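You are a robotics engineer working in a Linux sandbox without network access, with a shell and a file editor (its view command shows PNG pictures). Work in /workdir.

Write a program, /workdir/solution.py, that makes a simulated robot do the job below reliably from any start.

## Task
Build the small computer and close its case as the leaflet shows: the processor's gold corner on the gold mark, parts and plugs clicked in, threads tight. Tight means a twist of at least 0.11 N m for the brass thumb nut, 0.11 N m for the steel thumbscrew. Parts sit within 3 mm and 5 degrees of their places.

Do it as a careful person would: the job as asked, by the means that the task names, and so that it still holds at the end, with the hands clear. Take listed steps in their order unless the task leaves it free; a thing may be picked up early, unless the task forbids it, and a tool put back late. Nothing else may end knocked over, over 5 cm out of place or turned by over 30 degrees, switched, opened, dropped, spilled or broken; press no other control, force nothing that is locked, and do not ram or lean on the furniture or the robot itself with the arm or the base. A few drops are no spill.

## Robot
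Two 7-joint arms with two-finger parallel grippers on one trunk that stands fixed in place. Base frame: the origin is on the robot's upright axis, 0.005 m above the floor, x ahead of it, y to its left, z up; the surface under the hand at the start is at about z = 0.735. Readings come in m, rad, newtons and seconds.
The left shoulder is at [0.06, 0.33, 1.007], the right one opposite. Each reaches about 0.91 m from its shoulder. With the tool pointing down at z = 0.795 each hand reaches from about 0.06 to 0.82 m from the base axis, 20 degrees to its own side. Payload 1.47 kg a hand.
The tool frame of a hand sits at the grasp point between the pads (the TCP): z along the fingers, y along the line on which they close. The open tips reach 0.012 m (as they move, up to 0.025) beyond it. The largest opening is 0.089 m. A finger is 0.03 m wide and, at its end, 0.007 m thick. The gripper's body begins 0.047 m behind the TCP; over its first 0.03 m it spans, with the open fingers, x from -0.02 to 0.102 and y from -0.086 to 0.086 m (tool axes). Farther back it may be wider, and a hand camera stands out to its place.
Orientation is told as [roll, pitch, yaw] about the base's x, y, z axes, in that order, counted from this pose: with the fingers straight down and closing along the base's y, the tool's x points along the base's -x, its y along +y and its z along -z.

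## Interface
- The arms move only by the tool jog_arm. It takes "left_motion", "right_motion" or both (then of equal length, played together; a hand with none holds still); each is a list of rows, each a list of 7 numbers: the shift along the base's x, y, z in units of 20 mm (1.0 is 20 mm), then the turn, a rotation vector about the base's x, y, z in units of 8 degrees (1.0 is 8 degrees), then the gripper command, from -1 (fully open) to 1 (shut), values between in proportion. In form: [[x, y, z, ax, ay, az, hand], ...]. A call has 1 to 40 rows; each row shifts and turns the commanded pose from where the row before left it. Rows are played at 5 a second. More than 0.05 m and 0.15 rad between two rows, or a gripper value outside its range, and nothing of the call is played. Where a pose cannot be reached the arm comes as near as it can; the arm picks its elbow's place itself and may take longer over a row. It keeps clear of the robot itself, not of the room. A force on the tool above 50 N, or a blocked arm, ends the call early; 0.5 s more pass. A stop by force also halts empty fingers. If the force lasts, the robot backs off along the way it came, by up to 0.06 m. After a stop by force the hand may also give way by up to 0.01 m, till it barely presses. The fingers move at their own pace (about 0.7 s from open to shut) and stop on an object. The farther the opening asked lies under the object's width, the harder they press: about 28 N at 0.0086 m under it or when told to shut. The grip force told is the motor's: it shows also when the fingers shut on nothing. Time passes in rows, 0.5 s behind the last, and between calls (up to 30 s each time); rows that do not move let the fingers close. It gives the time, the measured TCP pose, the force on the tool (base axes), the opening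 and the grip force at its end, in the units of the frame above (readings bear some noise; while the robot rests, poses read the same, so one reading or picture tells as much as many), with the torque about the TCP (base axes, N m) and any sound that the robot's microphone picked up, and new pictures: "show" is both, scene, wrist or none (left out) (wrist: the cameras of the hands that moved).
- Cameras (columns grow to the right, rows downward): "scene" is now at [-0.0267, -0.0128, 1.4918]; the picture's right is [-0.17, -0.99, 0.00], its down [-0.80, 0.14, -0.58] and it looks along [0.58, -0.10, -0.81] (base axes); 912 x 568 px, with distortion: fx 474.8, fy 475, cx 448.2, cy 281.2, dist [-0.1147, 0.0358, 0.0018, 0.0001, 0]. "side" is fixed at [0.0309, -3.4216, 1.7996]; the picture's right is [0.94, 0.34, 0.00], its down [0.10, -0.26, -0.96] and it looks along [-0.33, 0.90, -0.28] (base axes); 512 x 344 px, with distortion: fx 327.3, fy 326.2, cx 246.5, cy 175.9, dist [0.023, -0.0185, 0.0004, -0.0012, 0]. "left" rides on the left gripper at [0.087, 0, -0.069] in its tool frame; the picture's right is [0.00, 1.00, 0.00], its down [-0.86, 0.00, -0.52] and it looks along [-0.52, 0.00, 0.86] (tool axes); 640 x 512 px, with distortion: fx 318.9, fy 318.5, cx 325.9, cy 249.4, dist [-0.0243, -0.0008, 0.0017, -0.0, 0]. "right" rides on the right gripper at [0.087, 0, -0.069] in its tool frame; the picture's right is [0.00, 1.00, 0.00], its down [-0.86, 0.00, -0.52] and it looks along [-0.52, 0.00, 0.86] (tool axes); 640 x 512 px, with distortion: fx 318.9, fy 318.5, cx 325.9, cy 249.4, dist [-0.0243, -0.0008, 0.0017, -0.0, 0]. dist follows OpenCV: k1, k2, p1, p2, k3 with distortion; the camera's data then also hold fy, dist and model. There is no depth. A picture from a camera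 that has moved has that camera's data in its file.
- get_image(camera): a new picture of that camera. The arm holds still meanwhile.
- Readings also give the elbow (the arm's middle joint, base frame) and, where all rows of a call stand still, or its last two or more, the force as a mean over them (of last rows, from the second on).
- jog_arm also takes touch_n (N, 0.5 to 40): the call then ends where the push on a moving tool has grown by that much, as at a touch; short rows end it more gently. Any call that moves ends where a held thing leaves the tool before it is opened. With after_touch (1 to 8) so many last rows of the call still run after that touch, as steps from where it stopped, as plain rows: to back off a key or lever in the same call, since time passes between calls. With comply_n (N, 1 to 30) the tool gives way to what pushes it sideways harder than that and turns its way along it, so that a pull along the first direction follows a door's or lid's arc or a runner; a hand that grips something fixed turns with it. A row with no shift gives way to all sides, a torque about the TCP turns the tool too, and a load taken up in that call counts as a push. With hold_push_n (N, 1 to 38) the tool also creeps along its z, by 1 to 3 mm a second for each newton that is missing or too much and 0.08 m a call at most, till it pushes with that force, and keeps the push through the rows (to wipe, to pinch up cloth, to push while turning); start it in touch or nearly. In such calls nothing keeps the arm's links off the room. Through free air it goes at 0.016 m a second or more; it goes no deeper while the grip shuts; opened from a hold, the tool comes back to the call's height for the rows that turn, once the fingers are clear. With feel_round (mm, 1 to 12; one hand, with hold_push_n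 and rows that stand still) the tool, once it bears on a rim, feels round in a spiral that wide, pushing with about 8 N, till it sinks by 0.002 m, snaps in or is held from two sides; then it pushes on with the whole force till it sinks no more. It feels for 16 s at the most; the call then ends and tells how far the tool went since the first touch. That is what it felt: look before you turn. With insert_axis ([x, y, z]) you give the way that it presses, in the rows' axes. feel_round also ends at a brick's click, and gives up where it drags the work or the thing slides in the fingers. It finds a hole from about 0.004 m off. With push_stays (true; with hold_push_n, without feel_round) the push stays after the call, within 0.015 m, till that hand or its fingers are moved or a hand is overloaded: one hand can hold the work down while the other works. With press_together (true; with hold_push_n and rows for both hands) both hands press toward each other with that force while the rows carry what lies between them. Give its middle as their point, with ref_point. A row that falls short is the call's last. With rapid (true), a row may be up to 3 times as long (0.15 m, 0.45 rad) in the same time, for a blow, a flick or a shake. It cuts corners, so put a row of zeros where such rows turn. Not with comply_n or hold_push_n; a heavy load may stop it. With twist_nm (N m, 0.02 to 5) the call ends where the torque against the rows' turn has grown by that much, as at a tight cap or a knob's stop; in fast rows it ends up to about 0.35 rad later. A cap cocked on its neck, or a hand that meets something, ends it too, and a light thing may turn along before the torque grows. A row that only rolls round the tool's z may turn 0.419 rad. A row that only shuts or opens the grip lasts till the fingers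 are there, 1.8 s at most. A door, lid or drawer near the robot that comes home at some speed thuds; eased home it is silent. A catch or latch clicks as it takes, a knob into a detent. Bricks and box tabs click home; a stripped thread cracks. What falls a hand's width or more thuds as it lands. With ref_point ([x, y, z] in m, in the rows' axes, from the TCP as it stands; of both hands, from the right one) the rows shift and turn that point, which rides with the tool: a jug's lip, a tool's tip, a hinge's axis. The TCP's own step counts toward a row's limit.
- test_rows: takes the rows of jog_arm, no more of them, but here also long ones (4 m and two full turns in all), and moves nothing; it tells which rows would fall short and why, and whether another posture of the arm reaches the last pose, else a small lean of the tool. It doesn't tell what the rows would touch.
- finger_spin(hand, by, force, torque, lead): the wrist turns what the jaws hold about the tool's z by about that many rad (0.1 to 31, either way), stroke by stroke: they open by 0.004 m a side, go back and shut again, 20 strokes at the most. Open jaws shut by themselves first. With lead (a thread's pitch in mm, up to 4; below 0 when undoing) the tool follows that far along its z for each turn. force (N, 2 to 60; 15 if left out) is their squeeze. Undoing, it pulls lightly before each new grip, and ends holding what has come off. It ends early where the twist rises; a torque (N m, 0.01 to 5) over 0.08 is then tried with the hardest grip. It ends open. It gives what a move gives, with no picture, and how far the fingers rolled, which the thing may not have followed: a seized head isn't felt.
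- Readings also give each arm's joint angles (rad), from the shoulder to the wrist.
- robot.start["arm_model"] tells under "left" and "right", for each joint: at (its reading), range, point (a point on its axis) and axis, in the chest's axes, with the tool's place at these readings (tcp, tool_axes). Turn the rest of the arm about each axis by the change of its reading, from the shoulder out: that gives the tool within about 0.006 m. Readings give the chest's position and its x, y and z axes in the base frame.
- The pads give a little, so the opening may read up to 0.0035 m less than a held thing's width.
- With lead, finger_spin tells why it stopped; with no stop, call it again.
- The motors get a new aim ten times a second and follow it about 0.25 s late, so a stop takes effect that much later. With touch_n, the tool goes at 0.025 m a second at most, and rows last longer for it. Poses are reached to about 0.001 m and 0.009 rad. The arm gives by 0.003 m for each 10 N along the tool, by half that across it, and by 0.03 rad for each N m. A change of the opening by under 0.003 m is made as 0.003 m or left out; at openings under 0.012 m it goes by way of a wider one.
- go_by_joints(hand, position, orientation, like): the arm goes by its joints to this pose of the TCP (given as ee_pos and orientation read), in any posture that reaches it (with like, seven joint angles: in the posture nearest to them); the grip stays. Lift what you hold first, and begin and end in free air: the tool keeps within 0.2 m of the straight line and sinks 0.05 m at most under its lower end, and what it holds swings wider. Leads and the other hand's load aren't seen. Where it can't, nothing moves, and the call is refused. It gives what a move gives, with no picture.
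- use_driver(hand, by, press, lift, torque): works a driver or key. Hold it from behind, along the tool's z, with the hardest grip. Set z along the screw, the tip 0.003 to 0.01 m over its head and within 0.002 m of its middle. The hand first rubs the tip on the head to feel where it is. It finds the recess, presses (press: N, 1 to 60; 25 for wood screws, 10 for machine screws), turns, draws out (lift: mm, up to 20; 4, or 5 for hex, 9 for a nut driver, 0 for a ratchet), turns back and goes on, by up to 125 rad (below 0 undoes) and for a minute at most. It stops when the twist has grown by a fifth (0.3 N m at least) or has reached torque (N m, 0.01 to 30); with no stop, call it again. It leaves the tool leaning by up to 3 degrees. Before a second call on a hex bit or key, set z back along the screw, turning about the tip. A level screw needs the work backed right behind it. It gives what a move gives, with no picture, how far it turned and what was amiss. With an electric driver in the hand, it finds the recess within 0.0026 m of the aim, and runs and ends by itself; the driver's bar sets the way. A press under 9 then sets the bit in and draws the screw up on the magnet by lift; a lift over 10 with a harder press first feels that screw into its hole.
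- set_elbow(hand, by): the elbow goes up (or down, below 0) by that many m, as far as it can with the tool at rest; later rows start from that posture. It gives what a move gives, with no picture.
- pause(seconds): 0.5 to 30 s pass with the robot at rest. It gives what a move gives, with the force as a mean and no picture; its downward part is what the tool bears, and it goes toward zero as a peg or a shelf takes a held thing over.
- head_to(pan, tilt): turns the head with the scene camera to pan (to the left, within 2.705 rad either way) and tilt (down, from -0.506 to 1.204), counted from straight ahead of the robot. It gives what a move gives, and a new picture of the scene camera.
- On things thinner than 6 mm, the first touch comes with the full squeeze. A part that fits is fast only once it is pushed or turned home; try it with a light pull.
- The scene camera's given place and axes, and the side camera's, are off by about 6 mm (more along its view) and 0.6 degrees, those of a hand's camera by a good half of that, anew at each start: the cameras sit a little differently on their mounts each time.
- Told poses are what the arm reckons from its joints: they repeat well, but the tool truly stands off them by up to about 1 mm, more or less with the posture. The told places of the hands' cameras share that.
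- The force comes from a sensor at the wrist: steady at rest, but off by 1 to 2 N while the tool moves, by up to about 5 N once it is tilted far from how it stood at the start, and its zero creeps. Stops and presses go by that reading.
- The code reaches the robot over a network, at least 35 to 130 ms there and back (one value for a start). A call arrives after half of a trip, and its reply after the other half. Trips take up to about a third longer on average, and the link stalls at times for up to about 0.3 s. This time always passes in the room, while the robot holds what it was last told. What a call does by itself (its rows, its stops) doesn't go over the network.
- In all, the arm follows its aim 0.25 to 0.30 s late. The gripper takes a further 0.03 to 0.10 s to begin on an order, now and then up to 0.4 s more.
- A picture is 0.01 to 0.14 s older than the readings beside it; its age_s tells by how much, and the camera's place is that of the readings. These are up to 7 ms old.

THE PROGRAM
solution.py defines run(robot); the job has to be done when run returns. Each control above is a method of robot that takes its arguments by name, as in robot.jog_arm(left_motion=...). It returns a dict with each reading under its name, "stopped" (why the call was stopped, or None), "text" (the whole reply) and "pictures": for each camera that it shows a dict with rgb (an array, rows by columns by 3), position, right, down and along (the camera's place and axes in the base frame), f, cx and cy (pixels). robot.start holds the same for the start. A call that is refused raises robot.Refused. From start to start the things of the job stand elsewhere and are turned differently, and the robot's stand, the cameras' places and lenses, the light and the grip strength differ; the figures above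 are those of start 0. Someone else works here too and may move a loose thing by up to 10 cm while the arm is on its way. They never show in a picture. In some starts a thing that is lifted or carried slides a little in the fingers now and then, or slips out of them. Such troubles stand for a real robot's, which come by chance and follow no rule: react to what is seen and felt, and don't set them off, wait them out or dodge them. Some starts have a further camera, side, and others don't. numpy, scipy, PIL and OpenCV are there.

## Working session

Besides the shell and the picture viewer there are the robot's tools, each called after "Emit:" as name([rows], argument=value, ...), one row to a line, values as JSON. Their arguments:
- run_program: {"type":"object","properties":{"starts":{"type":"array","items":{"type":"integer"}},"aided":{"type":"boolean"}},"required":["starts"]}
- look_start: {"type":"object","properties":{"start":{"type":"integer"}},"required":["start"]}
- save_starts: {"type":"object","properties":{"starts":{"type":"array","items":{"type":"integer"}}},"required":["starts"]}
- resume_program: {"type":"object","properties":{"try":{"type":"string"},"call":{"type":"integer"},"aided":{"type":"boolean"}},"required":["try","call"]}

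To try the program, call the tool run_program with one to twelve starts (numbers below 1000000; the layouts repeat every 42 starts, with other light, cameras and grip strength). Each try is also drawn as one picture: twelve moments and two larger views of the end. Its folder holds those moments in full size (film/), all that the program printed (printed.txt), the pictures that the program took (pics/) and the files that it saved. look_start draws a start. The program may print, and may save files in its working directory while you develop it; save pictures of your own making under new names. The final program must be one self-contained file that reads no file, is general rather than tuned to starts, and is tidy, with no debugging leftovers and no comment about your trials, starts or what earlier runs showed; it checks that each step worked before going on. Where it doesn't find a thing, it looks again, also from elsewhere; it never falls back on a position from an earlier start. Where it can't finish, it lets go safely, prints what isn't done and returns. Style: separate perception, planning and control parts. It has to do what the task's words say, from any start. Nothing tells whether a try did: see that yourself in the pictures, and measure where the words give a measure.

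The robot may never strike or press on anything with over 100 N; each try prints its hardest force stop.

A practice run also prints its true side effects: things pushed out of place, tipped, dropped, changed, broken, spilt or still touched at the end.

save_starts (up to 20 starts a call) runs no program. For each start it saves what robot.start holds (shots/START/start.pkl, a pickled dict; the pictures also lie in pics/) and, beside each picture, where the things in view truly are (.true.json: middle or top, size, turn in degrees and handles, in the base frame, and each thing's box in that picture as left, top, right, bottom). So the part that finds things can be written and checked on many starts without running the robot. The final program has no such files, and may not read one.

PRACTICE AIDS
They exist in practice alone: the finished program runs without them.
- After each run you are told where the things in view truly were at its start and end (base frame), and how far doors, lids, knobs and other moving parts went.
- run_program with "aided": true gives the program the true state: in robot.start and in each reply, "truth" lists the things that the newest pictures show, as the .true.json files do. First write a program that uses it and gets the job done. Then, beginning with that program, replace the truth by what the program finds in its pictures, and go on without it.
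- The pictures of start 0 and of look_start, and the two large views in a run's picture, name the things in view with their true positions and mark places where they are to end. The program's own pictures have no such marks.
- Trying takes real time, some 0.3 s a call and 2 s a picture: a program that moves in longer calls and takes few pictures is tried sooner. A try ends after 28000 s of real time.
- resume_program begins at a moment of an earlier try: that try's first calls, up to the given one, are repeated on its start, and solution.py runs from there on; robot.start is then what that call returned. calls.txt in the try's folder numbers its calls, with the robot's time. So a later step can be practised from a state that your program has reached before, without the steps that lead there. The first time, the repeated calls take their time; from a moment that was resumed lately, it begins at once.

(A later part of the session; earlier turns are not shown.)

```bash
cd /workdir && cat src/n_grasps.py src/f_scene.py
```

```text
APPROACH = 0.055
HOVER = 0.008
HAND_OVER_COST, SET_ASIDE_COST = 3.0, 11.0
FIRST_TURN = 1.6
HOOD_LIFT, HOOD_TURNING_PLACE = 0.14, (0.56, -0.33)
GIVING_SLACK, TAKING_SLACK = 0.012, 0.018


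@dataclass(eq=False)
class Stance:
    """How a hand stands to a part, and the opening that leaves its fingers room there."""
    hand: "Hand"
    grip: Grip
    twin: np.ndarray
    opening: float
    cost: float
    later: list = ()

    def tool(self, part_pose, back=0.0):
        return part_pose @ self.twin @ self.grip.backed(back)


def cheapest(stances):
    return min((stance for stance in stances if np.isfinite(stance.cost)), key=lambda stance: stance.cost, default=None)


def backward(T, distance):
    return T @ shift(z=-distance)


def upward(T, distance):
    return shift(z=1.3 * distance) @ T


def finger_room(poses, width, scenery):
    """The opening for a grip that passes through some tool poses, and a cost that grows as the room shrinks."""
    scenery = scenery[np.linalg.norm(scenery.centre - poses[0][:3, 3], axis=1) < scenery.radius + 0.3]

    def free(opening, nudge=np.eye(4)):
        return all(gripper_shape(min(opening, WIDEST)).at(nudge @ T).clearance(scenery, 0.002) > 0.2 * MM for T in poses)

    slacks = list(itertools.takewhile(lambda slack: free(width + slack), np.array((0, 3, 5, 8, 12, 18, 26)) * MM))
    if len(slacks) < 2:
        return WIDEST, np.inf
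    sideways = unit(np.cross(poses[0][:3, 1], Z))
    blocked = sum(not free(width + slacks[-1] / 2, shift(*sideways * step * MM)) for step in (-4, -1.5, 1.5, 4))
    return min(width + min(slacks[-1], MM + 0.65 * slacks[-1]), WIDEST), 0.15 * (7 - len(slacks)) ** 2 + 0.5 * blocked ** 2


def waists(part):
    """Places where a part as it lies has two opposite faces side by side: the middle, the way across and the width."""
    shape, up, found = part.shape[part.shape.hard], part.T[2, :3], {}
    for i in np.argsort(-np.prod(shape.half, 1))[:3]:
        R, half, centre = shape.R[i], shape.half[i], shape.centre[i]
        closings = list(R.T)
        if shape.round[i]:
            level = unit(np.cross(R[:, 2], up + 0.01 * R[:, 0]))
            closings[:2] = axis_rotations(R[:, 2], np.array((0, -12, 12, -24, 24, -60, 60, 90)) * DEG) @ level
        top, along = centre + up * (0.999 - shape[[i]].cast(centre + up, -up[None])[0]), R[:, half.argmax()] * half.max()
        places = [centre, top] + [centre + share * along for share in (-0.7, 0.7) if half.max() > 0.012]
        for closing, place in itertools.product((way for way in closings if abs(way @ up) < 0.55), places):
            (near, _, facing_near), (far, _, facing_far) = (shape.cast(place + side * closing, -side * closing[None]) for side in (1, -1))
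            if min(facing_near[0] @ closing, -facing_far[0] @ closing) > 0.98 and 2 - near[0] - far[0] < WIDEST - 0.01:
                middle = place + closing * (far - near) / 2
                found[tuple(np.r_[middle * 400, np.abs(closing) * 20, closing @ up * 20].round())] = middle, closing, 2 - near[0] - far[0]
    return found.values()


def loose_grips(part, scenery):
    """Grips from above that have room on a part as it lies, with the deepest bite for each way of standing to it."""
    up = part.T[2, :3]
    scenery = scenery[np.linalg.norm(scenery.centre - part.T[:3, 3], axis=1) < scenery.radius + 0.25].at(inverse(part.T))
    for (middle, closing, width), lean, aside in itertools.product(waists(part), (0, -0.45, 0.45), (0, -12, 12)):
        along = unit(closing * (closing @ up) - up + lean * np.cross(closing, up))
        lever = np.linalg.norm(np.cross(middle - part.middle, up))
        for bite in (14, 8, 4, 2.5, 1.5):
            tips = middle / MM + bite * along + aside * np.cross(closing, along)
            grips = [grip for grip in pinch(tips, along, closing, round(width / MM, 1), 3 / min(bite, 15 - abs(aside)) + 30 * lever + abs(lean))
                     if all(gripper_shape(grip.width + slack).at(grip.T).clearance(scenery, 0.002) > 0.2 * MM for slack in (3 * MM, 0))]
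            if grips and gripper_shape(grips[0].width + 1.5 * MM).at(grips[0].T).clearance(part.shape, 0.002) > 0.5 * MM:
                yield from grips
                break


@functools.lru_cache(200)
def second_grips(part, grip):
    """The grips that have room on a part beside a first one: each with its twin, its opening and that room."""
    def swept(width, slack):
        opened = gripper_shape(min(width + slack, WIDEST))
        return Shape.join([gripper_shape(width), opened, opened.at(shift(z=-0.025))])

    holding, found = swept(grip.width, GIVING_SLACK).at(grip.T), []
    for new in (*part.grips, *part.spare_grips):
        taking = swept(new.width, TAKING_SLACK).at(new.T)
        for twin in (twin for twin in part.twins if (twin @ new.T)[:3, 2] @ grip.T[:3, 2] < 0.3):
            room = taking.at(twin).clearance(holding, 0.005)
            if room > 0.3 * MM:
                found.append((new, twin, min(new.width + TAKING_SLACK, WIDEST), room))
    return found


class Planner:
    """Chooses grips, viewpoints and routes for the hands as they stand in the scene."""

    def __init__(self, scene, hands):
        self.scene, self.hands = scene, hands
        self.failures = []  # the hands and tool poses at which a step went wrong
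        self.parked = {hand: Reach(hand.kinematics, scene.obstacles()).posture([self.parking(hand)])[0] for hand in hands}

    @staticmethod
    def parking(hand):
        return facing(-Z, X, (0.4, 0.34 if hand.side == "left" else -0.43, 1.13))

    def partner(self, hand):
        return self.hands[hand is self.hands[0]]

    def reach(self, hand, partner_joints=None, without=None, hands_meet=False, load=None):
        partner = self.partner(hand)
        places, radii = Reach(partner.kinematics, None, load=partner.load).balls(partner.joints if partner_joints is None else partner_joints)
        count = len(partner.kinematics.ball_radii if hands_meet else radii)
        return Reach(hand.kinematics, self.scene.obstacles(hand.part, without), (places[:, :count], radii[:count]), load or hand.load)

    def route(self, hand, poses):
        """Postures that lead to above the first pose, in a posture that suits them all; None if there are none."""
        reach = self.reach(hand, hands_meet=bool(self.partner(hand).part))
        joints, cost = reach.posture([reach.above(poses[0]), *poses], hand.joints)
        return self.reach(hand).route(hand.joints, joints) if np.isfinite(cost) else None

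    def carrying(self, part, start, end):
        """The poses through which a plug or the hood is carried straight; none for parts that swing with the arm."""
        if part.meeting is not None:
            return [shift(z=0.006) @ halfway(start, end), end]
        if part is not self.scene.hood:
            return []
        height, yaw = self.scene.level + HOOD_LIFT, wrap(yaw_of(end) - yaw_of(start))
        turning = [flat_pose(*HOOD_TURNING_PLACE, height, yaw_of(start) + angle) for angle in np.linspace(0, yaw, 6)]
        return [shift(z=height - T[2, 3]) @ T for T in (start, *turning, end)] + [end]

    def stances(self, part, part_pose, hand, grip, way_out, carried=(), twins=None):
        """A stance for each twin of a part at a pose; `way_out` gives the tool's pose before or after."""
        scenery = self.scene.finger_obstacles(part)
        reach = self.reach(hand, self.parked[self.partner(hand)], part, load=part.bounds.at(inverse(grip.T)))
        for twin in twins or part.twins:
            T, *later = (pose @ twin @ grip.T for pose in (part_pose, *carried))
            if T[2, 2] < -0.3:
                opening, cost = finger_room([T, way_out(T, 0.02), way_out(T, APPROACH), *later], grip.width, scenery)
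                if np.isfinite(cost):
                    cost += reach.posture([reach.above(way_out(T, APPROACH)), T, *later])[1]
                    cost += sum(1.5 for other, tool in self.failures if other is hand and np.all(np.less(gap(T, tool), (0.004, 0.1))))
                    yield Stance(hand, grip, twin, opening, cost, later)

    def seating(self, part, hand, grip):
        """The best stance for setting a part into its seat with a grip."""
        if part.pitch and grip.T[2, 2] > -0.98:
            return None
        seat = self.scene.case.T @ shift(z=part.drop) @ part.seat
        further = [seat @ turn(-Z * FIRST_TURN * share) for share in (0.5, 1) if part.pitch]
        if part.meeting is not None and not hand.part:
            further.append(self.scene.case.T @ part.meeting)
        return cheapest(self.stances(part, seat, hand, grip, upward, further))

    def pressing(self, part):
        """The best stance for pressing on the top of a part that rests in its seat."""
        return cheapest(stance for hand, grip in itertools.product(self.hands, part.presses)
                        for stance in self.stances(part, self.scene.case.T @ part.seat, hand, grip, upward))

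    def free_place(self, hand):
        """A tool pose at which the held part touches the bench in a free place, or None."""
        part, scene = hand.part, self.scene
        spots = apply(scene.case.T, [(x, y, 0.02) for x in np.arange(-0.17, 0.16, 0.03) for y in np.arange(-0.5, 0.52, 0.03)])
        room = scene.scenery(part, scene.bench).distance(spots) - part.size
        attitudes = [hand.aim] * int(hand.aim[2, 2] < -0.7) + [facing(-Z, bearing(yaw)) for yaw in (0, -90, 90)]
        for spot in spots[np.argsort(0.05 * np.linalg.norm(spots - hand.aim[:3, 3], axis=1) - np.minimum(room, 0.06))[:40]]:
            for attitude in attitudes:
                lying = pose(attitude[:3, :3], spot) @ inverse(hand.grip.T)
                lowest = Shape.join([part.shape, gripper_shape(hand.grip.width).at(hand.grip.T)]).at(lying).corners()[:, 2].min()
                lying = shift(z=scene.level - lowest) @ lying
                if cheapest(self.stances(part, shift(z=0.002) @ lying, hand, hand.grip, upward, twins=part.twins[:1])):
                    return lying @ hand.grip.T
        return None

    def takings(self, part, giver, grip, costs):
        """The stances in which the other hand can take a part from a grip, with the costs from there on."""
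        taker = self.partner(giver)
        return [Stance(taker, new, twin, opening, HAND_OVER_COST + new.cost + costs[taker, new] - 50 * room)
                for new, twin, opening, room in second_grips(part, grip) if np.isfinite(costs[taker, new])]

    def costs_to_seat(self, part):
        """For each hand and grip, the cost of getting the part seated from there, by hand-overs if need be."""
        costs = {}
        for hand, grip in itertools.product(self.hands, (*part.grips, *part.spare_grips)):
            seating = self.seating(part, hand, grip) if grip in part.grips else None
            costs[hand, grip] = seating.cost if seating else np.inf
        for _ in range(2 if part.spare_grips else 0):
            costs = {key: min([cost, *(stance.cost for stance in self.takings(part, *key, costs))]) for key, cost in costs.items()}
        return costs

    def picking(self, part, costs):
        """The stance in which to pick a part up: with its own grips if they have room, else with any that has."""
        def rate(options, twins=None):
            for hand, grip, cost in options:
                for stance in self.stances(part, part.T, hand, grip, backward, carried, twins) if np.isfinite(cost) else ():
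                    stance.cost += grip.cost + cost + 3 * abs(stance.tool(part.T)[2, 1])
                    yield stance

        def onward(hand, grip):
            ways = [self.seating(part, hand, grip), *self.takings(part, hand, grip, costs)]
            return min([SET_ASIDE_COST, *(way.cost + 1 for way in ways if way)])

        carried = self.carrying(part, part.T, self.scene.case.T @ (part.seat if part.meeting is None else part.meeting))
        stances = list(rate((*key, cost) for key, cost in costs.items()))
        if part is not self.scene.hood and not any(stance.cost < 8 for stance in stances):
            scenery = self.scene.finger_obstacles(part)
            grips = sorted(loose_grips(part, scenery), key=lambda grip: grip.cost + finger_room([part.T @ grip.T], grip.width, scenery)[1])
            stances += rate(((hand, grip, onward(hand, grip)) for grip in grips[:40] for hand in self.hands), part.twins[:1])
        return cheapest(stances)

    def meeting(self, giver, taking):
        """The pose at which a part is best handed over, and its cost."""
        if giver.part.meeting is not None:
            return self.scene.case.T @ giver.part.meeting, 0
        given, taken = giver.grip.T, taking.tool(np.eye(4))
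        across = unit(given[:3, 2] - taken[:3, 2])
        spread = facing(across, given[:3, 2] + taken[:3, 2] + 0.01 * given[:3, 0], giver.part.middle)
        toward_taker = -Y if giver.side == "left" else Y
        alone, best = self.reach(giver, self.parked[taking.hand]), (None, np.inf)
        alone.other_balls = None
        rolls = (0, -35, 35) if given[:3, 2] @ taken[:3, 2] > -0.9 else (0, -90, 90, 180)
        for (y, surcharge), yaw, roll in itertools.product(((0.2, 0), (0.08, 0.3)), (0, -35, 35), rolls):
            T = shift(*apply(self.scene.case.T, (-0.05, y, 0.06))) @ turn(Z * yaw * DEG) @ turn(Y * roll * DEG) \
                @ facing(toward_taker, -Z) @ inverse(spread)
            T = max((alone.above(T @ tool) @ inverse(tool) for tool in (given, taken)), key=lambda raised: raised[2, 3])
            joints, cost = alone.posture([T @ given, T @ given @ shift(z=-APPROACH)], giver.joints)
            if cost + surcharge < best[1]:
                beside = self.reach(taking.hand, joints, giver.part, hands_meet=True)
                cost += surcharge + 4 * (T[2, 3] - self.scene.level) + beside.posture([T @ taken @ shift(z=-2 * APPROACH), T @ taken])[1]
                best = min(best, (T, cost), key=lambda option: option[1])
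        return best

    def route_to_see(self, hand, target, sights):
        """A route to the first of some sights of a target (direction, distance, camera sides) that the hand can get to."""
        partner = self.partner(hand)
        raised = Reach(partner.kinematics, self.scene.obstacles()).posture([shift(z=0.04) @ partner.aim], partner.joints, 20)[0]
        reach = self.reach(hand, None if raised is None else np.array([partner.joints, raised]))
        for direction, distance, sides in sights:
            poses = [T for T in (tool_to_see(target, direction, distance, side) for side in sides) if reach.hand_room(T) > 0.022]
            joints, cost, T = min(((*reach.posture([T], hand.joints), T) for T in poses), key=lambda option: option[1], default=(0, np.inf, 0))
            if cost < 1.3 and reach.room(joints).min() > 0.018:
                route = reach.route(hand.joints, joints)
                if route:
                    return route
        return []

    def route_to_watch(self, holder):
        """A route to where the other hand's camera best tells where a held part is."""
        part, hand = holder.part, self.partner(holder)
        foot = part.T @ shift(z=part.depth / 2)
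        scenery = Shape.join([self.scene.scenery(part), gripper_shape(holder.width).at(holder.T)])
        target, nearest = apply(part.T, part.middle * (1, 1, 0.5)), 0.19 + part.size

        def information(camera):
            edges = Edges(View.imagined(camera), part.placed, scenery, 3 + 30 * part.size)
            J = edges.jacobian(foot) * np.repeat((MM, DEG), 3) * edges.weight[:, None]
            return J.T @ J

        def doubt(direction):
            variances = np.diag(np.linalg.inv(known + information(facing(-direction, Z, target + direction * nearest))))
            crossing = max(0, (unit(holder.kinematics.shoulder - target) - unit(hand.kinematics.shoulder - target)) @ direction)
            return variances @ (1, 1, 0.3, 0.1, 0.1, 0) * (1 + 6 * crossing)

        known = information(holder.T @ CAMERA_ON_TOOL) + np.eye(6)
        directions = [bearing(azimuth, tilt) for azimuth in range(0, 360, 30) for tilt in (40, 58)]
        sights = [(value * (nearest + further) ** 2, direction, nearest + further)
                  for direction, value in zip(directions, map(doubt, directions)) for further in (0, 0.04, 0.09)]
        return self.route_to_see(hand, target, [(direction, distance, [side * unit(np.cross(Z, direction)) - Z for side in (0, -1, 1, -9, 9)])
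                                                for _, direction, distance in sorted(sights, key=lambda sight: sight[0])])
BENCH_HEIGHT = 0.738
BENCH_BY_CASE = shift_mm(-242, 645)
LEAST_MERIT, SURE_MERIT = 0.25, 0.45


class Scene:
    """Where the things are, as far as the pictures have shown."""

    def __init__(self, parts):
        self.case, self.bench, self.leaflet, self.tray = (Thing(*named) for named in (
            ("case", CASE), ("bench", BENCH), ("leaflet", LEAFLET), ("tray", TRAY)))
        self.card_rack, self.disk_rack = Thing("card holder", CARD_RACK), Thing("disk holder", DISK_RACK)
        self.parts, self.hood = parts, next(part for part in parts if part.shape is HOOD)
        self.things = [self.case, self.bench, self.leaflet, self.tray, self.card_rack, self.disk_rack, *parts]

    @property
    def level(self):
        return self.case.T[2, 3]

    def scenery(self, *without):
        return Shape.join([FLOOR] + [thing.placed for thing in self.things if thing.T is not None and thing not in without])

    def held_by(self, thing):
        return [part for part in self.parts if part.home and part.home[0] == thing.name]

    def holder_of(self, part):
        return next((thing for thing in self.things if part in self.held_by(thing)), None)

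    def laden(self, thing):
        """The shape of a thing with the parts that it holds, and the scenery round them."""
        held = self.held_by(thing)
        return Shape.join([thing.shape, *(part.shape.at(part.home[1]) for part in held)]), self.scenery(thing, *held)

    def move(self, thing, T):
        """Gives a thing a new pose, or none; the parts that it holds go with it."""
        thing.T = T
        for part in self.held_by(thing):
            part.T = None if T is None else T @ part.home[1]

    def obstacles(self, *without):
        """Coarse boxes for the arms to keep off; until the case is found, room for any layout."""
        if self.case.T is None:
            walls = [WALLS[:1].at(flat_pose(x, 0.5, 0.7, yaw * DEG)) for x, yaw in ((0.1, 16), (0.65, -16))]
            return Shape.join([TRUNK, *walls, Shape.of(box((150, 2000), 3000, (0, 900), GREY), box((720, 2000), 3000, (0, 1010), GREY))])
        boxes = [TRUNK, WALLS.at(self.bench.T), CASE_BULK.at(self.case.T)]
        if self.hood.T is None or self.disk_rack.T is None:
            boxes.append(BENCH.at(self.bench.T @ shift(z=0.16)))
        return Shape.join(boxes + [thing.placed[thing.shape.hard] if thing.shape.hard.sum() < 5 else thing.bounds.at(thing.T)
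                                   for thing in self.things[1:] if thing.T is not None and thing not in without
                                   and (thing.T[2, 3] < self.level + 0.06 or thing is self.hood)])

    def finger_obstacles(self, part):
        """All that the fingers must keep off when they handle a part; they may graze the bench."""
        return Shape.join([self.scenery(part, self.bench), Shape.join([BENCH, WALLS]).at(self.bench.T @ shift_mm(z=-1))])

    def find_case(self, views):
        """Finds the case roughly; the bench and the leaflet get a first place beside it."""
        ground = Shape.of(box(9000, 9000, (700, 725), BENCH_BLUE))
        T = sweep(CASE, shift(0.57, 0, BENCH_HEIGHT), 0.22, 30, views, ground)[1]
        fit = fit_shape(CASE, T, freedom(T, (7, 7, 9), (0.3, 0.3, 2)), clearest_views(views, CASE.at(T), ground, 1), ground, 5, 2)
        log("find_case", round(fit.support, 2), fit.count, pp(fit.T))  #DEV
        if fit.support > 0.4 and fit.count > 500:
            self.case.T = flat_pose(*fit.T[:3, 3], yaw_of(fit.T))
            self.bench.T, self.leaflet.T = self.case.T @ BENCH_BY_CASE, self.case.T @ shift(0.18, 0.33)
        return self.case.T is not None

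    def calibrate(self, views):
        """Fits the case in each view, then solves for its pose and for the errors of the cameras' mounts."""
        mounts = list({id(view.mount): view.mount for view in views}.values())
        ground = FLOOR.at(shift(z=self.level))
        ground.colour = BENCH.colour
        for shifts, turns, tries in (((7, 7, 8), (0.3, 0.3, 2), 2), (1.5, 0.2, 1)):
            fits = [fit_shape(CASE, self.case.T, freedom(self.case.T, shifts, turns), [view], ground, 5, tries) for view in views]
            usable = [(view, fit) for view, fit in zip(views, fits) if fit.count > 300 and fit.support > 0.4]
            arm_error = np.diag(np.repeat((0.35 * MM, 0.04 * DEG), 3) ** 2)
            weights = [np.linalg.cholesky(np.linalg.inv(9 * fit.covariance + arm_error)).T for _, fit in usable]

            def residuals(unknown):
                case, errors = twisted(self.case.T, unknown[:6]), unknown[6:].reshape(-1, 6)
                mount_of = {id(mount): twisted(np.eye(4), error) for mount, error in zip(mounts, errors)}
                apart = [weight @ twist_between(case, view.told @ mount_of[id(view.mount)] @ inverse(view.T) @ fit.T)
                         for (view, fit), weight in zip(usable, weights)]
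                return np.concatenate([*apart, case[2, :2] / (0.03 * DEG), (errors / np.repeat((8 * MM, 0.5 * DEG), 3)).ravel()])

            solution = least_squares(residuals, np.zeros(6 + 6 * len(mounts)), loss="soft_l1", x_scale=MM)
            log("calibrate", len(usable), np.array([f.support for f in fits]), [f.count for f in fits], "rms", np.sqrt(np.mean(solution.fun ** 2)).round(2), solution.x * 1e3)  #DEV
            self.case.T = twisted(self.case.T, solution.x[:6])
            for mount, error in zip(mounts, solution.x[6:].reshape(-1, 6)):
                mount[:] = twisted(np.eye(4), error)
        return all(sum(view.mount is mount for view, _ in usable) >= 4 for mount in mounts)

    def fit(self, thing, guess, free, views, tries=1):
        shape, scenery = self.laden(thing)
        views = clearest_views(views, shape.at(guess), scenery)
        fit = fit_shape(shape, guess, free, views, scenery, min(1.6 + 35 * thing.size, 6), tries)
        fit.colour = colour_agreement(shape.at(fit.T), views, scenery)
        return fit

    def anchor(self, views):
        """For each view, the correction that puts the case in its place: the arm's error. Follows the case if it has slid."""
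        def fit_each():
            shape = Shape.join([CASE, HOOD.at(self.hood.home[1])]) if self.hood.seated else CASE
            scenery = self.scenery(self.case, self.hood.seated and self.hood)
            fits = [fit_shape(shape, self.case.T, freedom(self.case.T, 1.3, 0.18), [view], scenery, 5) for view in views]
            log("    anchor", *("%.2f %d %s" % (fit.support, fit.count, tw(self.case.T, fit.T)) for fit in fits))  #DEV
            return fits, max(fits, key=lambda fit: fit.count)

        fits, widest = fit_each()
        if widest.count > 150 and widest.support < 0.4:
            found = self.search(self.case, [self.case.T], 0.11, 30, views)
            if found.support > widest.support + 0.08:
                self.move(self.case, flat_pose(*found.T[:2, 3], self.level, yaw_of(found.T)))
                fits, widest = fit_each()
        good = [fit.count > 80 and fit.support > 0.3 for fit in fits]
        drift = sum(twist_between(self.case.T, fit.T) * usable for fit, usable in zip(fits, good)) / 4
        self.move(self.case, twisted(self.case.T, drift * (1, 1, 0, 0, 0, 1)))
        return [self.case.T @ inverse(fit.T) if usable else np.eye(4) for fit, usable in zip(fits, good)]

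    def follow(self, thing, views, shifts, turns, frame=None, further=4):
        """Fits a thing near where it is thought to be, or further off if it is not there; tells whether it was seen."""
        frame = shift(*apply(thing.T, thing.middle)) if frame is None else frame
        free = freedom(thing.T, shifts, turns, frame)
        near, far = self.fit(thing, thing.T, free, views), self.fit(thing, thing.T, (free.T * further).T, views, 3)
        fit = far if far.support > near.support + 0.05 else near
        log("    follow", thing.name, "near %.2f far %.2f c %.2f n %d" % (near.support, far.support, fit.colour, fit.count), "moved", tw(frame, fit.T @ inverse(thing.T) @ frame))  #DEV
        note_fit(self, thing, fit, views)  #DEV
        seen = fit.support > 0.3 and fit.count > 14 and fit.colour > 0.1
        if seen:
            self.move(thing, fit.T)
        return seen

    def follow_resting(self, part, views):
        """Fits a part that rests on something, after the holder that it stands in; tells whether it was seen."""
        holder = self.holder_of(part)
        return ((holder in (None, self.case) or self.follow(holder, views, (1, 1, 0), (0, 0, 0.4)))
                and self.follow(part, views, (1.5, 1.5, 0.3), (0.1, 0.1, 0.05 / part.size), further=(4, 4, 1, 1, 1, 4)))

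    def settle(self, part, views):
        """Lets a loose part tilt or rise off the bench, if that fits the views clearly better."""
        frame = shift(*apply(part.T, part.middle))
        level, free = (self.fit(part, part.T, freedom(part.T, *play, frame), views, 3)
                       for play in (((2, 2, 0.1), (0, 0, 3)), (2, (4, 4, 3))))
        log("    settle", part.name, "%.2f %.2f" % (level.support, free.support), tw(part.T, level.T), tw(part.T, free.T))  #DEV
        part.T = free.T if free.support > level.support + 0.08 else level.T

    def search(self, thing, guesses, reach, leeway, views):
        """The best fit of a thing that rests near one of the guesses."""
        shape, scenery = self.laden(thing)
        found = sorted((sweep(shape, T, reach, leeway, views, scenery) for T in guesses), key=lambda hit: -hit[0])
        log("  swept", [((apply(T, thing.middle)[:2] * 1e3).astype(int).tolist(), round(s, 2)) for s, T in found[:4]])  #DEV
        fits, play = [Fit(None)], 1.2 + 8 * thing.size
        for score, T in found[:3]:
            if score > 0.6 * found[0][0]:
                free = freedom(T, (play, play, 0.1), (0, 0, 1.5 + 0.1 / thing.size), shift(*apply(T, thing.middle)))
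                fits += [self.fit(thing, T @ way, free, views) for way in turns(1 + (thing is self.hood))]
        fits.sort(key=lambda fit: -fit.merit)
        log("search", thing.name, *("(%.2f s%.2f c%.2f n%d %s)" % (f.merit, f.support, f.colour, f.count, (apply(f.T, thing.middle)[:2] * 1e3).round()) for f in fits[:3] if f.T is not None))  #DEV
        return fits[0]

    def find_near(self, thing, guesses, leeway, views):
        """Finds a large thing within some 14 cm of a guess, by a finer search if need be; tells whether it was found."""
        fit = self.search(thing, guesses, 0.14, leeway, views)
        if fit.support < 0.35:
            tiles = [shift(x, y) @ T for T in guesses for x, y in itertools.product((-0.085, 0, 0.085), repeat=2)]
            fit = max(fit, self.search(thing, tiles, 0.045, leeway, views), key=lambda fit: fit.support)
        if fit.support > 0.22:
            self.move(thing, fit.T)
        return fit.support > 0.22

    def find_fixtures(self, views):
        """Finds the bench, the leaflet, the hood and the holders, with the parts that stand in them."""
        self.move(self.case, self.case.T)
        self.bench.T, self.leaflet.T = self.case.T @ BENCH_BY_CASE, None
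        self.bench.T = fit_shape(BENCH, self.bench.T, freedom(self.bench.T, (8, 8, 0), (0, 0, 0.3), self.case.T), views,
                                 Shape.join([self.scenery(self.bench), TRUNK]), 12).T
        return all([self.find_near(thing, [self.case.T @ shift(x, y) for x in xs], leeway, views) for thing, xs, y, leeway in (
            (self.hood, (-0.08, 0.04, 0.16), -0.43, 90), (self.leaflet, (0.22,), 0.33, 15), (self.tray, (-0.17,), 0.11, 15),
            (self.disk_rack, (-0.1,), 0.42, 60), (self.card_rack, (0.08,), 0.37, 45))])

    def find_loose(self, part, views):
        """Finds a part that lies on the bench, on any of its faces; tells whether it was found."""
        rests = [shift(*-apply(rest, part.middle)[:2]) @ rest for rest in part.rests()]
        lying, hiding = part.shape.at(rests[0]), Shape.join([TRUNK, self.scenery(part, self.bench)[1:]])
        grid = apply(self.bench.T, np.dstack(np.broadcast_arrays(*np.ogrid[0:0.6:0.003, -1.24:-0.01:0.003], lying.centre[:, 2].max())))
        spots, best = colour_spots(part.shape, np.median(part.bounds.half), grid, views, hiding, 5), Fit(None)
        for count, rest in enumerate(rests):
            if count < 2 or best.merit < SURE_MERIT:
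                fit = self.search(part, [shift(x, y, self.level) @ rest for x, y, _ in spots], 0.8 * min(part.size, 0.025), 180, views)
                best = fit if fit.merit > best.merit else best
        if best.merit > LEAST_MERIT:
            part.T, part.home, part.astray = best.T, None, False
            self.settle(part, views)
        return best.merit > LEAST_MERIT
```

```bash
cd /workdir && cat dev/fake.py dev/dry.sh dev/t_dry.py dev/devlog.py dev/show.sh; cat src/m_paths.py
```

```text
class Fake:
    """kinematic stand-in"""
    class Refused(Exception): pass
    def __init__(s,i):
        s.start=pickle.load(open(f'/workdir/shots/{i}/start.pkl','rb')); s.d=dict(s.start,stopped=None); s.d.pop('arm_model'); s.H={k:Hand(s,k,s.d) for k in('left','right')}
    def go_by_joints(s,hand,position,orientation,like): s.d.update({hand+'_ee_pos':position,hand+'_orientation':orientation,hand+'_joint angles':like}); s.d['time']+=2.5; s.d['stopped']=None; return dict(s.d)
    def jog_arm(s,**k):
        for side,h in s.H.items():
            T=h.T
            for r in k.get(side+'_motion',[]):
                T=pose((turn(np.array(r[3:6])*8*DEG)@T)[:3,:3],T[:3,3]+np.array(r[:3])*.02); s.d[side+'_width']=max((1-r[6])*WIDEST/2,s.w.get(side,0)); s.d['time']+=.2
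            if side+'_motion' in k:
                Q=h.kinematics.postures(T); q=Q[np.abs(Q-h.joints).max(1).argmin()]
                s.go_by_joints(side,T[:3,3],Rotation.from_matrix((T@TOOL_DOWN)[:3,:3]).as_euler('xyz'),q); s.d['time']-=2
        s.last=str(k.keys()); return dict(s.d)
    last=''; w={}
    def finger_spin(s,**k): return dict(s.d,stopped='torque asked')
    def get_image(s,camera): return s.d
def dry(i,run,only=()):
    global save_view
    save_view=lambda *a:None
    R=Fake(i); B=Builder(R); S=B.scene; F=pickle.load(open(f'/workdir/runs/{run}/found.pkl','rb'))
    def fc(v): S.case.T=F[0]; S.bench.T=F[1]; S.leaflet.T=F[0]@shift(.18,.33); return True
    def ff(v):
        log('views',len(v))
        for t,T in zip(S.things,F): t.T=T
        return True
    S.find_case=fc; S.calibrate=lambda v:True; S.find_fixtures=ff; S.find_loose=lambda *a:None; S.follow=lambda *a,**k:True; S.anchor=lambda v:[np.eye(4)]*len(v)
    g=B.grasp
    def grasp(st,p,*a): R.w[st.hand.side]=st.grip.width; return g(st,p,*a)
    B.grasp=grasp; S.settle=lambda *a:None; sd=B.screw_down; B.screw_down=lambda *a:sd(*a) or True; ph=B.press_home; B.press_home=lambda p:ph(p) or B.planner.pressing(p) is not None
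    B.survey()
    for p in S.parts:
        t=time.time(); log('PART',p.name)
        try:
            if not only or any(o in p.name for o in only): B.install(p)
        except Exception as e: log('FAILED',p.name,e if isinstance(e,Failed) else traceback.format_exc())
        for h in B.hands: h.part=None
        p.T=S.case.T@p.seat; p.seated=True; p.home=('case',p.seat); log('  cpu %.1f'%(time.time()-t))
    log('calls',NCALL[0],'time',R.d['time']); return B
#!/bin/bash
cd /workdir; export OMP_NUM_THREADS=1 OPENBLAS_NUM_THREADS=1
python3 dev/t_dry.py "$@" 2>&1 | tee /tmp/dry_$1.out | grep -vE "^      #|over seat|down\?|clicked|started|centre by|RESULT" | sed 's/\[[^]]*\]//g' | tr -d '\n' | sed 's/PART/\n/g; s/== /\n==/g; s/  */ /g' | grep -E "==|pick|FAILED" | cut -c1-${W:-190}
exec(open('/workdir/dev/lab.py').read()); exec(open('/workdir/dev/fake.py').read())
RUNS={int(r.split('start')[1].split('/')[0]):r.split('/')[1] for r in sorted(glob.glob('runs/*/found.pkl'))}
for i in [int(a) for a in sys.argv[1:] if a.isdigit()]: print('== start',i); dry(i,RUNS[i],[a for a in sys.argv[1:] if not a.isdigit()])
import pickle, time, traceback, os
cv2.setNumThreads(1)
LOG=open('log.txt','w')
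np.set_printoptions(precision=2,suppress=True,linewidth=200,legacy='1.25')
def log(*a): print(*a,file=LOG,flush=True)
NCALL=[0]; TAG=['survey']
PLAIN=('time','stopped','text','pictures','short','truth','chest position','chest axes','head pan, tilt')
def pp(T): return np.r_[T[:3,3]*1e3,Rotation.from_matrix(T[:3,:3]).as_euler('xyz',degrees=True)].round(1)
def tw(A,B): return (twist_between(A,B)*np.repeat((1e3,1/DEG),3)).round(2)
def log_call(hand,control,aim,arguments,reply):
    NCALL[0]+=1
    extra={k:v for k,v in reply.items() if k not in PLAIN and not k.startswith(('left_','right_','stopped','stops so')) and 'joints allow' not in k}
    opts={k:v for k,v in arguments.items() if k not in('hand','position','orientation','like','insert_axis') and 'motion' not in k}
    log('      #%d t=%.1f'%(NCALL[0],reply['time']),hand.side[0].upper(),control[:3],opts or '','p',(hand.T[:3,3]*1e3).round(1),'err',None if aim is None else ((hand.T-aim)[:3,3]*1e3).round(1),'F',hand.force.round(1),'w %.1f'%(hand.width*1e3),(reply['stopped'] or '').replace('the force on the tool changed by as much as was asked','TOUCH').split('; the commanded')[0],extra or '')
def save_view(v,hand):
    NCALL[0]+=1; v.n=NCALL[0]
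    pickle.dump(dict(rgb=v.rgb,told=v.told,K=v.K,dist=v.dist,tool=hand.T,width=hand.width,side=hand.side,q=hand.joints,tag=TAG[0],blinds=[getattr(v.blinds,n) for n in Shape.FIELDS]),open('v_%03d_%s_%s.pkl'%(NCALL[0],hand.side,TAG[0]),'wb'))
def note_fit(scene,part,fit,views):
    if views: pickle.dump(dict(part=part.name,guess=part.T,T=fit.T,views=[(v.n,v.T) for v in views],things=[t.T for t in scene.things]),open('f_%03d_%s%s.pkl'%(NCALL[0],TAG[0],'' if isinstance(part,Part) else '_holder'),'wb'))
#!/bin/bash
# show.sh run [from-pattern] [to-pattern]: compact log
sed -n "/^PART.*$2/,/^PART.*${3:-zzzz}/p" /workdir/runs/$1/log.txt | sed 's/  */ /g; s/\[ /[/g; s/ \]/]/g' | grep -vE "^ (anchor|spots|swept)|^ #[0-9]+ t=[0-9.]+ [LR] (go_|jog) p .* w [0-9.]+ *$" | sed "s/ p \[[^]]*\] err \(\[[^]]*\]\|None\)//; s/ t=[0-9.]*//; s/stopped in row [0-9]* ([a-z]* hand): //" | cut -c1-${W:-200}
HAND_BALLS = np.array([(0, side * y, z, r) for side in (-1, 1)
                       for y, z, r in ((0.015, 0.005, 0.025), (0.04, -0.005, 0.025), (0.06, -0.055, 0.03))]
                      + [(0, 0, -0.09, 0.055), (0.094, 0, -0.082, 0.025)])
FOLLOW_LIMIT = 1.0


class Reach:
    """Postures and joint paths of one arm that keep off the obstacles and off the other arm's balls."""

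    def __init__(self, kinematics, obstacles, other_balls=None, load=None):
        self.kinematics, self.obstacles, self.other_balls = kinematics, obstacles, other_balls
        self.hand_balls = HAND_BALLS if load is None else np.vstack([HAND_BALLS, np.c_[load.corners(), np.full(8, 0.005)]])

    def balls(self, joints):
        """Places (postures by balls) and radii of the balls of the arm, then of the hand and its load."""
        tools, places = self.kinematics.forward(joints)
        return (np.concatenate([places, apply(tools, self.hand_balls[:, :3])], 1),
                np.r_[self.kinematics.ball_radii, self.hand_balls[:, 3]])

    def room(self, joints, with_hand=True):
        """The clearance of each ball in each posture; without the hand, that counts against the other arm only."""
        places, radii = self.balls(joints)
        count = len(radii) if with_hand else len(self.kinematics.ball_radii)
        room = np.ones(places.shape[:2])
        room[:, :count] = self.obstacles.distance(places[:, :count])
        if self.other_balls is not None:
            others, other_radii = self.other_balls
            apart = cdist(places.reshape(-1, 3), others.reshape(-1, 3)) - np.tile(other_radii, len(others))
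            room = np.minimum(room, apart.min(1).reshape(room.shape))
        return room - radii

    def hand_room(self, T):
        """The clearance of the hand and its load at a tool pose, or at each of an array of them."""
        return (self.obstacles.distance(apply(T, self.hand_balls[:, :3])) - self.hand_balls[:, 3]).min(-1)

    def above(self, T):
        """The tool pose, raised until the hand and its load are clear of the obstacles."""
        poses = np.array([shift(z=height) @ T for height in np.arange(0, 0.25, 0.01)])
        room = self.hand_room(poses)
        return poses[np.argmax(room > min(0.02, room.max() - 0.003))]

    def strain(self, joints):
        """How awkward each posture is."""
        swivel = self.kinematics.swivel(self.kinematics.forward(joints)[1])
        return (0.5 * swivel ** 2 + 0.06 * joints[:, 2] ** 2 + 0.04 * joints[:, 4] ** 2
                + 8 * np.maximum(0, 0.25 - self.kinematics.margin(joints))
                + 3 * np.maximum(0, 0.8 - joints[:, 3]) + 2 * np.maximum(0, 0.35 - np.abs(joints[:, 5])))

    def posture(self, poses, near=None, pull=0.05):
        """The best posture at the first pose from which the tool can go straight through the others, and its cost."""
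        costs, later = 0, None
        for T in reversed(poses):
            joints = self.kinematics.postures(T)
            if not len(joints):
                return None, np.inf
            own = self.strain(joints)
            keep = np.argsort(own)[:70]
            joints, room = joints[keep], self.room(joints[keep], with_hand=False).min(1)
            own = np.where(room > 0.005, own[keep] + 20 * np.maximum(0, 0.04 - room), np.inf) / len(poses)
            if later is not None:
                change = np.abs(joints[:, None] - later).max(2)
                own += (costs + np.where(change < FOLLOW_LIMIT, change ** 2, np.inf)).min(1)
            costs, later = own, joints
        if near is not None:
            costs = costs + pull * np.abs(later - near).max(1)
        return later[costs.argmin()], costs.min()

    def passable(self, start, end):
        """Whether the straight way between two postures is free."""
        room = self.room(np.linspace(start, end, 4 + int(np.abs(end - start).max() / 0.08)))
        return np.all(room > np.minimum(0.025, room[[0, -1]].min(0) - 0.004))

    def legs(self, start, end):
        """The straight way between two postures, cut into legs that are as direct as the robot demands."""
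        tips, middle = self.kinematics.forward(np.linspace(start, end, 15))[0][:, :3, 3], (start + end) / 2
        if (tips[:, 2].min() > tips[[0, -1], 2].min() - 0.04
                and np.linalg.norm(tips - np.linspace(tips[0], tips[-1], 15), axis=1).max() < 0.17):
            return [end]
        return self.legs(start, middle) + self.legs(middle, end)

    def stopovers(self, start, end):
        """Postures near the way between two others, with the tool raised or drawn in."""
        for arm_share, roll_share in ((0, 0), (1, 1), (0.5, 0.5), (0, 1), (1, 0), (0.5, 0), (0.5, 1)):
            joints = start + (end - start) * np.r_[[arm_share] * 6, roll_share]
            T = self.kinematics.forward(joints)[0][0]
            inward = unit((0.4, self.kinematics.shoulder[1] * 0.7, T[2, 3]) - T[:3, 3])
            for offset in (0 * Z, 0.07 * Z, 0.16 * Z, -0.1 * T[:3, 2], 0.04 * Z + 0.14 * inward, 0.22 * Z + 0.12 * inward):
                options = self.kinematics.postures(shift(*offset) @ T)
                if len(options):
                    options = options[np.argsort(np.sum((options - joints) ** 2, 1))[:30]]
                    yield options[np.minimum(self.room(options).min(1), 0.04).argmax()]

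    def route(self, start, end):
        """Postures to pass through on the way from one to another, or None."""
        if self.passable(start, end):
            return self.legs(start, end)
        nodes = np.array([start, end, *(joints for joints in self.stopovers(start, end) if self.room(joints).min() > 0.015)])
        times = 0.9 + cdist(nodes, nodes)
        for _ in range(250):
            length, before = dijkstra(times, indices=0, return_predecessors=True)
            if not np.isfinite(length[1]):
                break
            path = [1]
            while path[0]:
                path.insert(0, before[path[0]])
            blocked = next((leg for leg in zip(path, path[1:]) if not self.passable(*nodes[list(leg)])), None)
            if blocked is None:
                return [joints for leg in zip(path, path[1:]) for joints in self.legs(*nodes[list(leg)])]
            times[blocked] = np.inf
        return None


def tool_to_see(target, direction, distance, toward):
    """The tool pose that puts the camera at a distance from the target, on the `toward` side of the fingers."""
    sight = facing(-direction, toward, target + direction * distance)
    return sight @ turn(Z * np.pi / 2) @ turn(X * -8 * DEG) @ inverse(CAMERA_ON_TOOL)
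```

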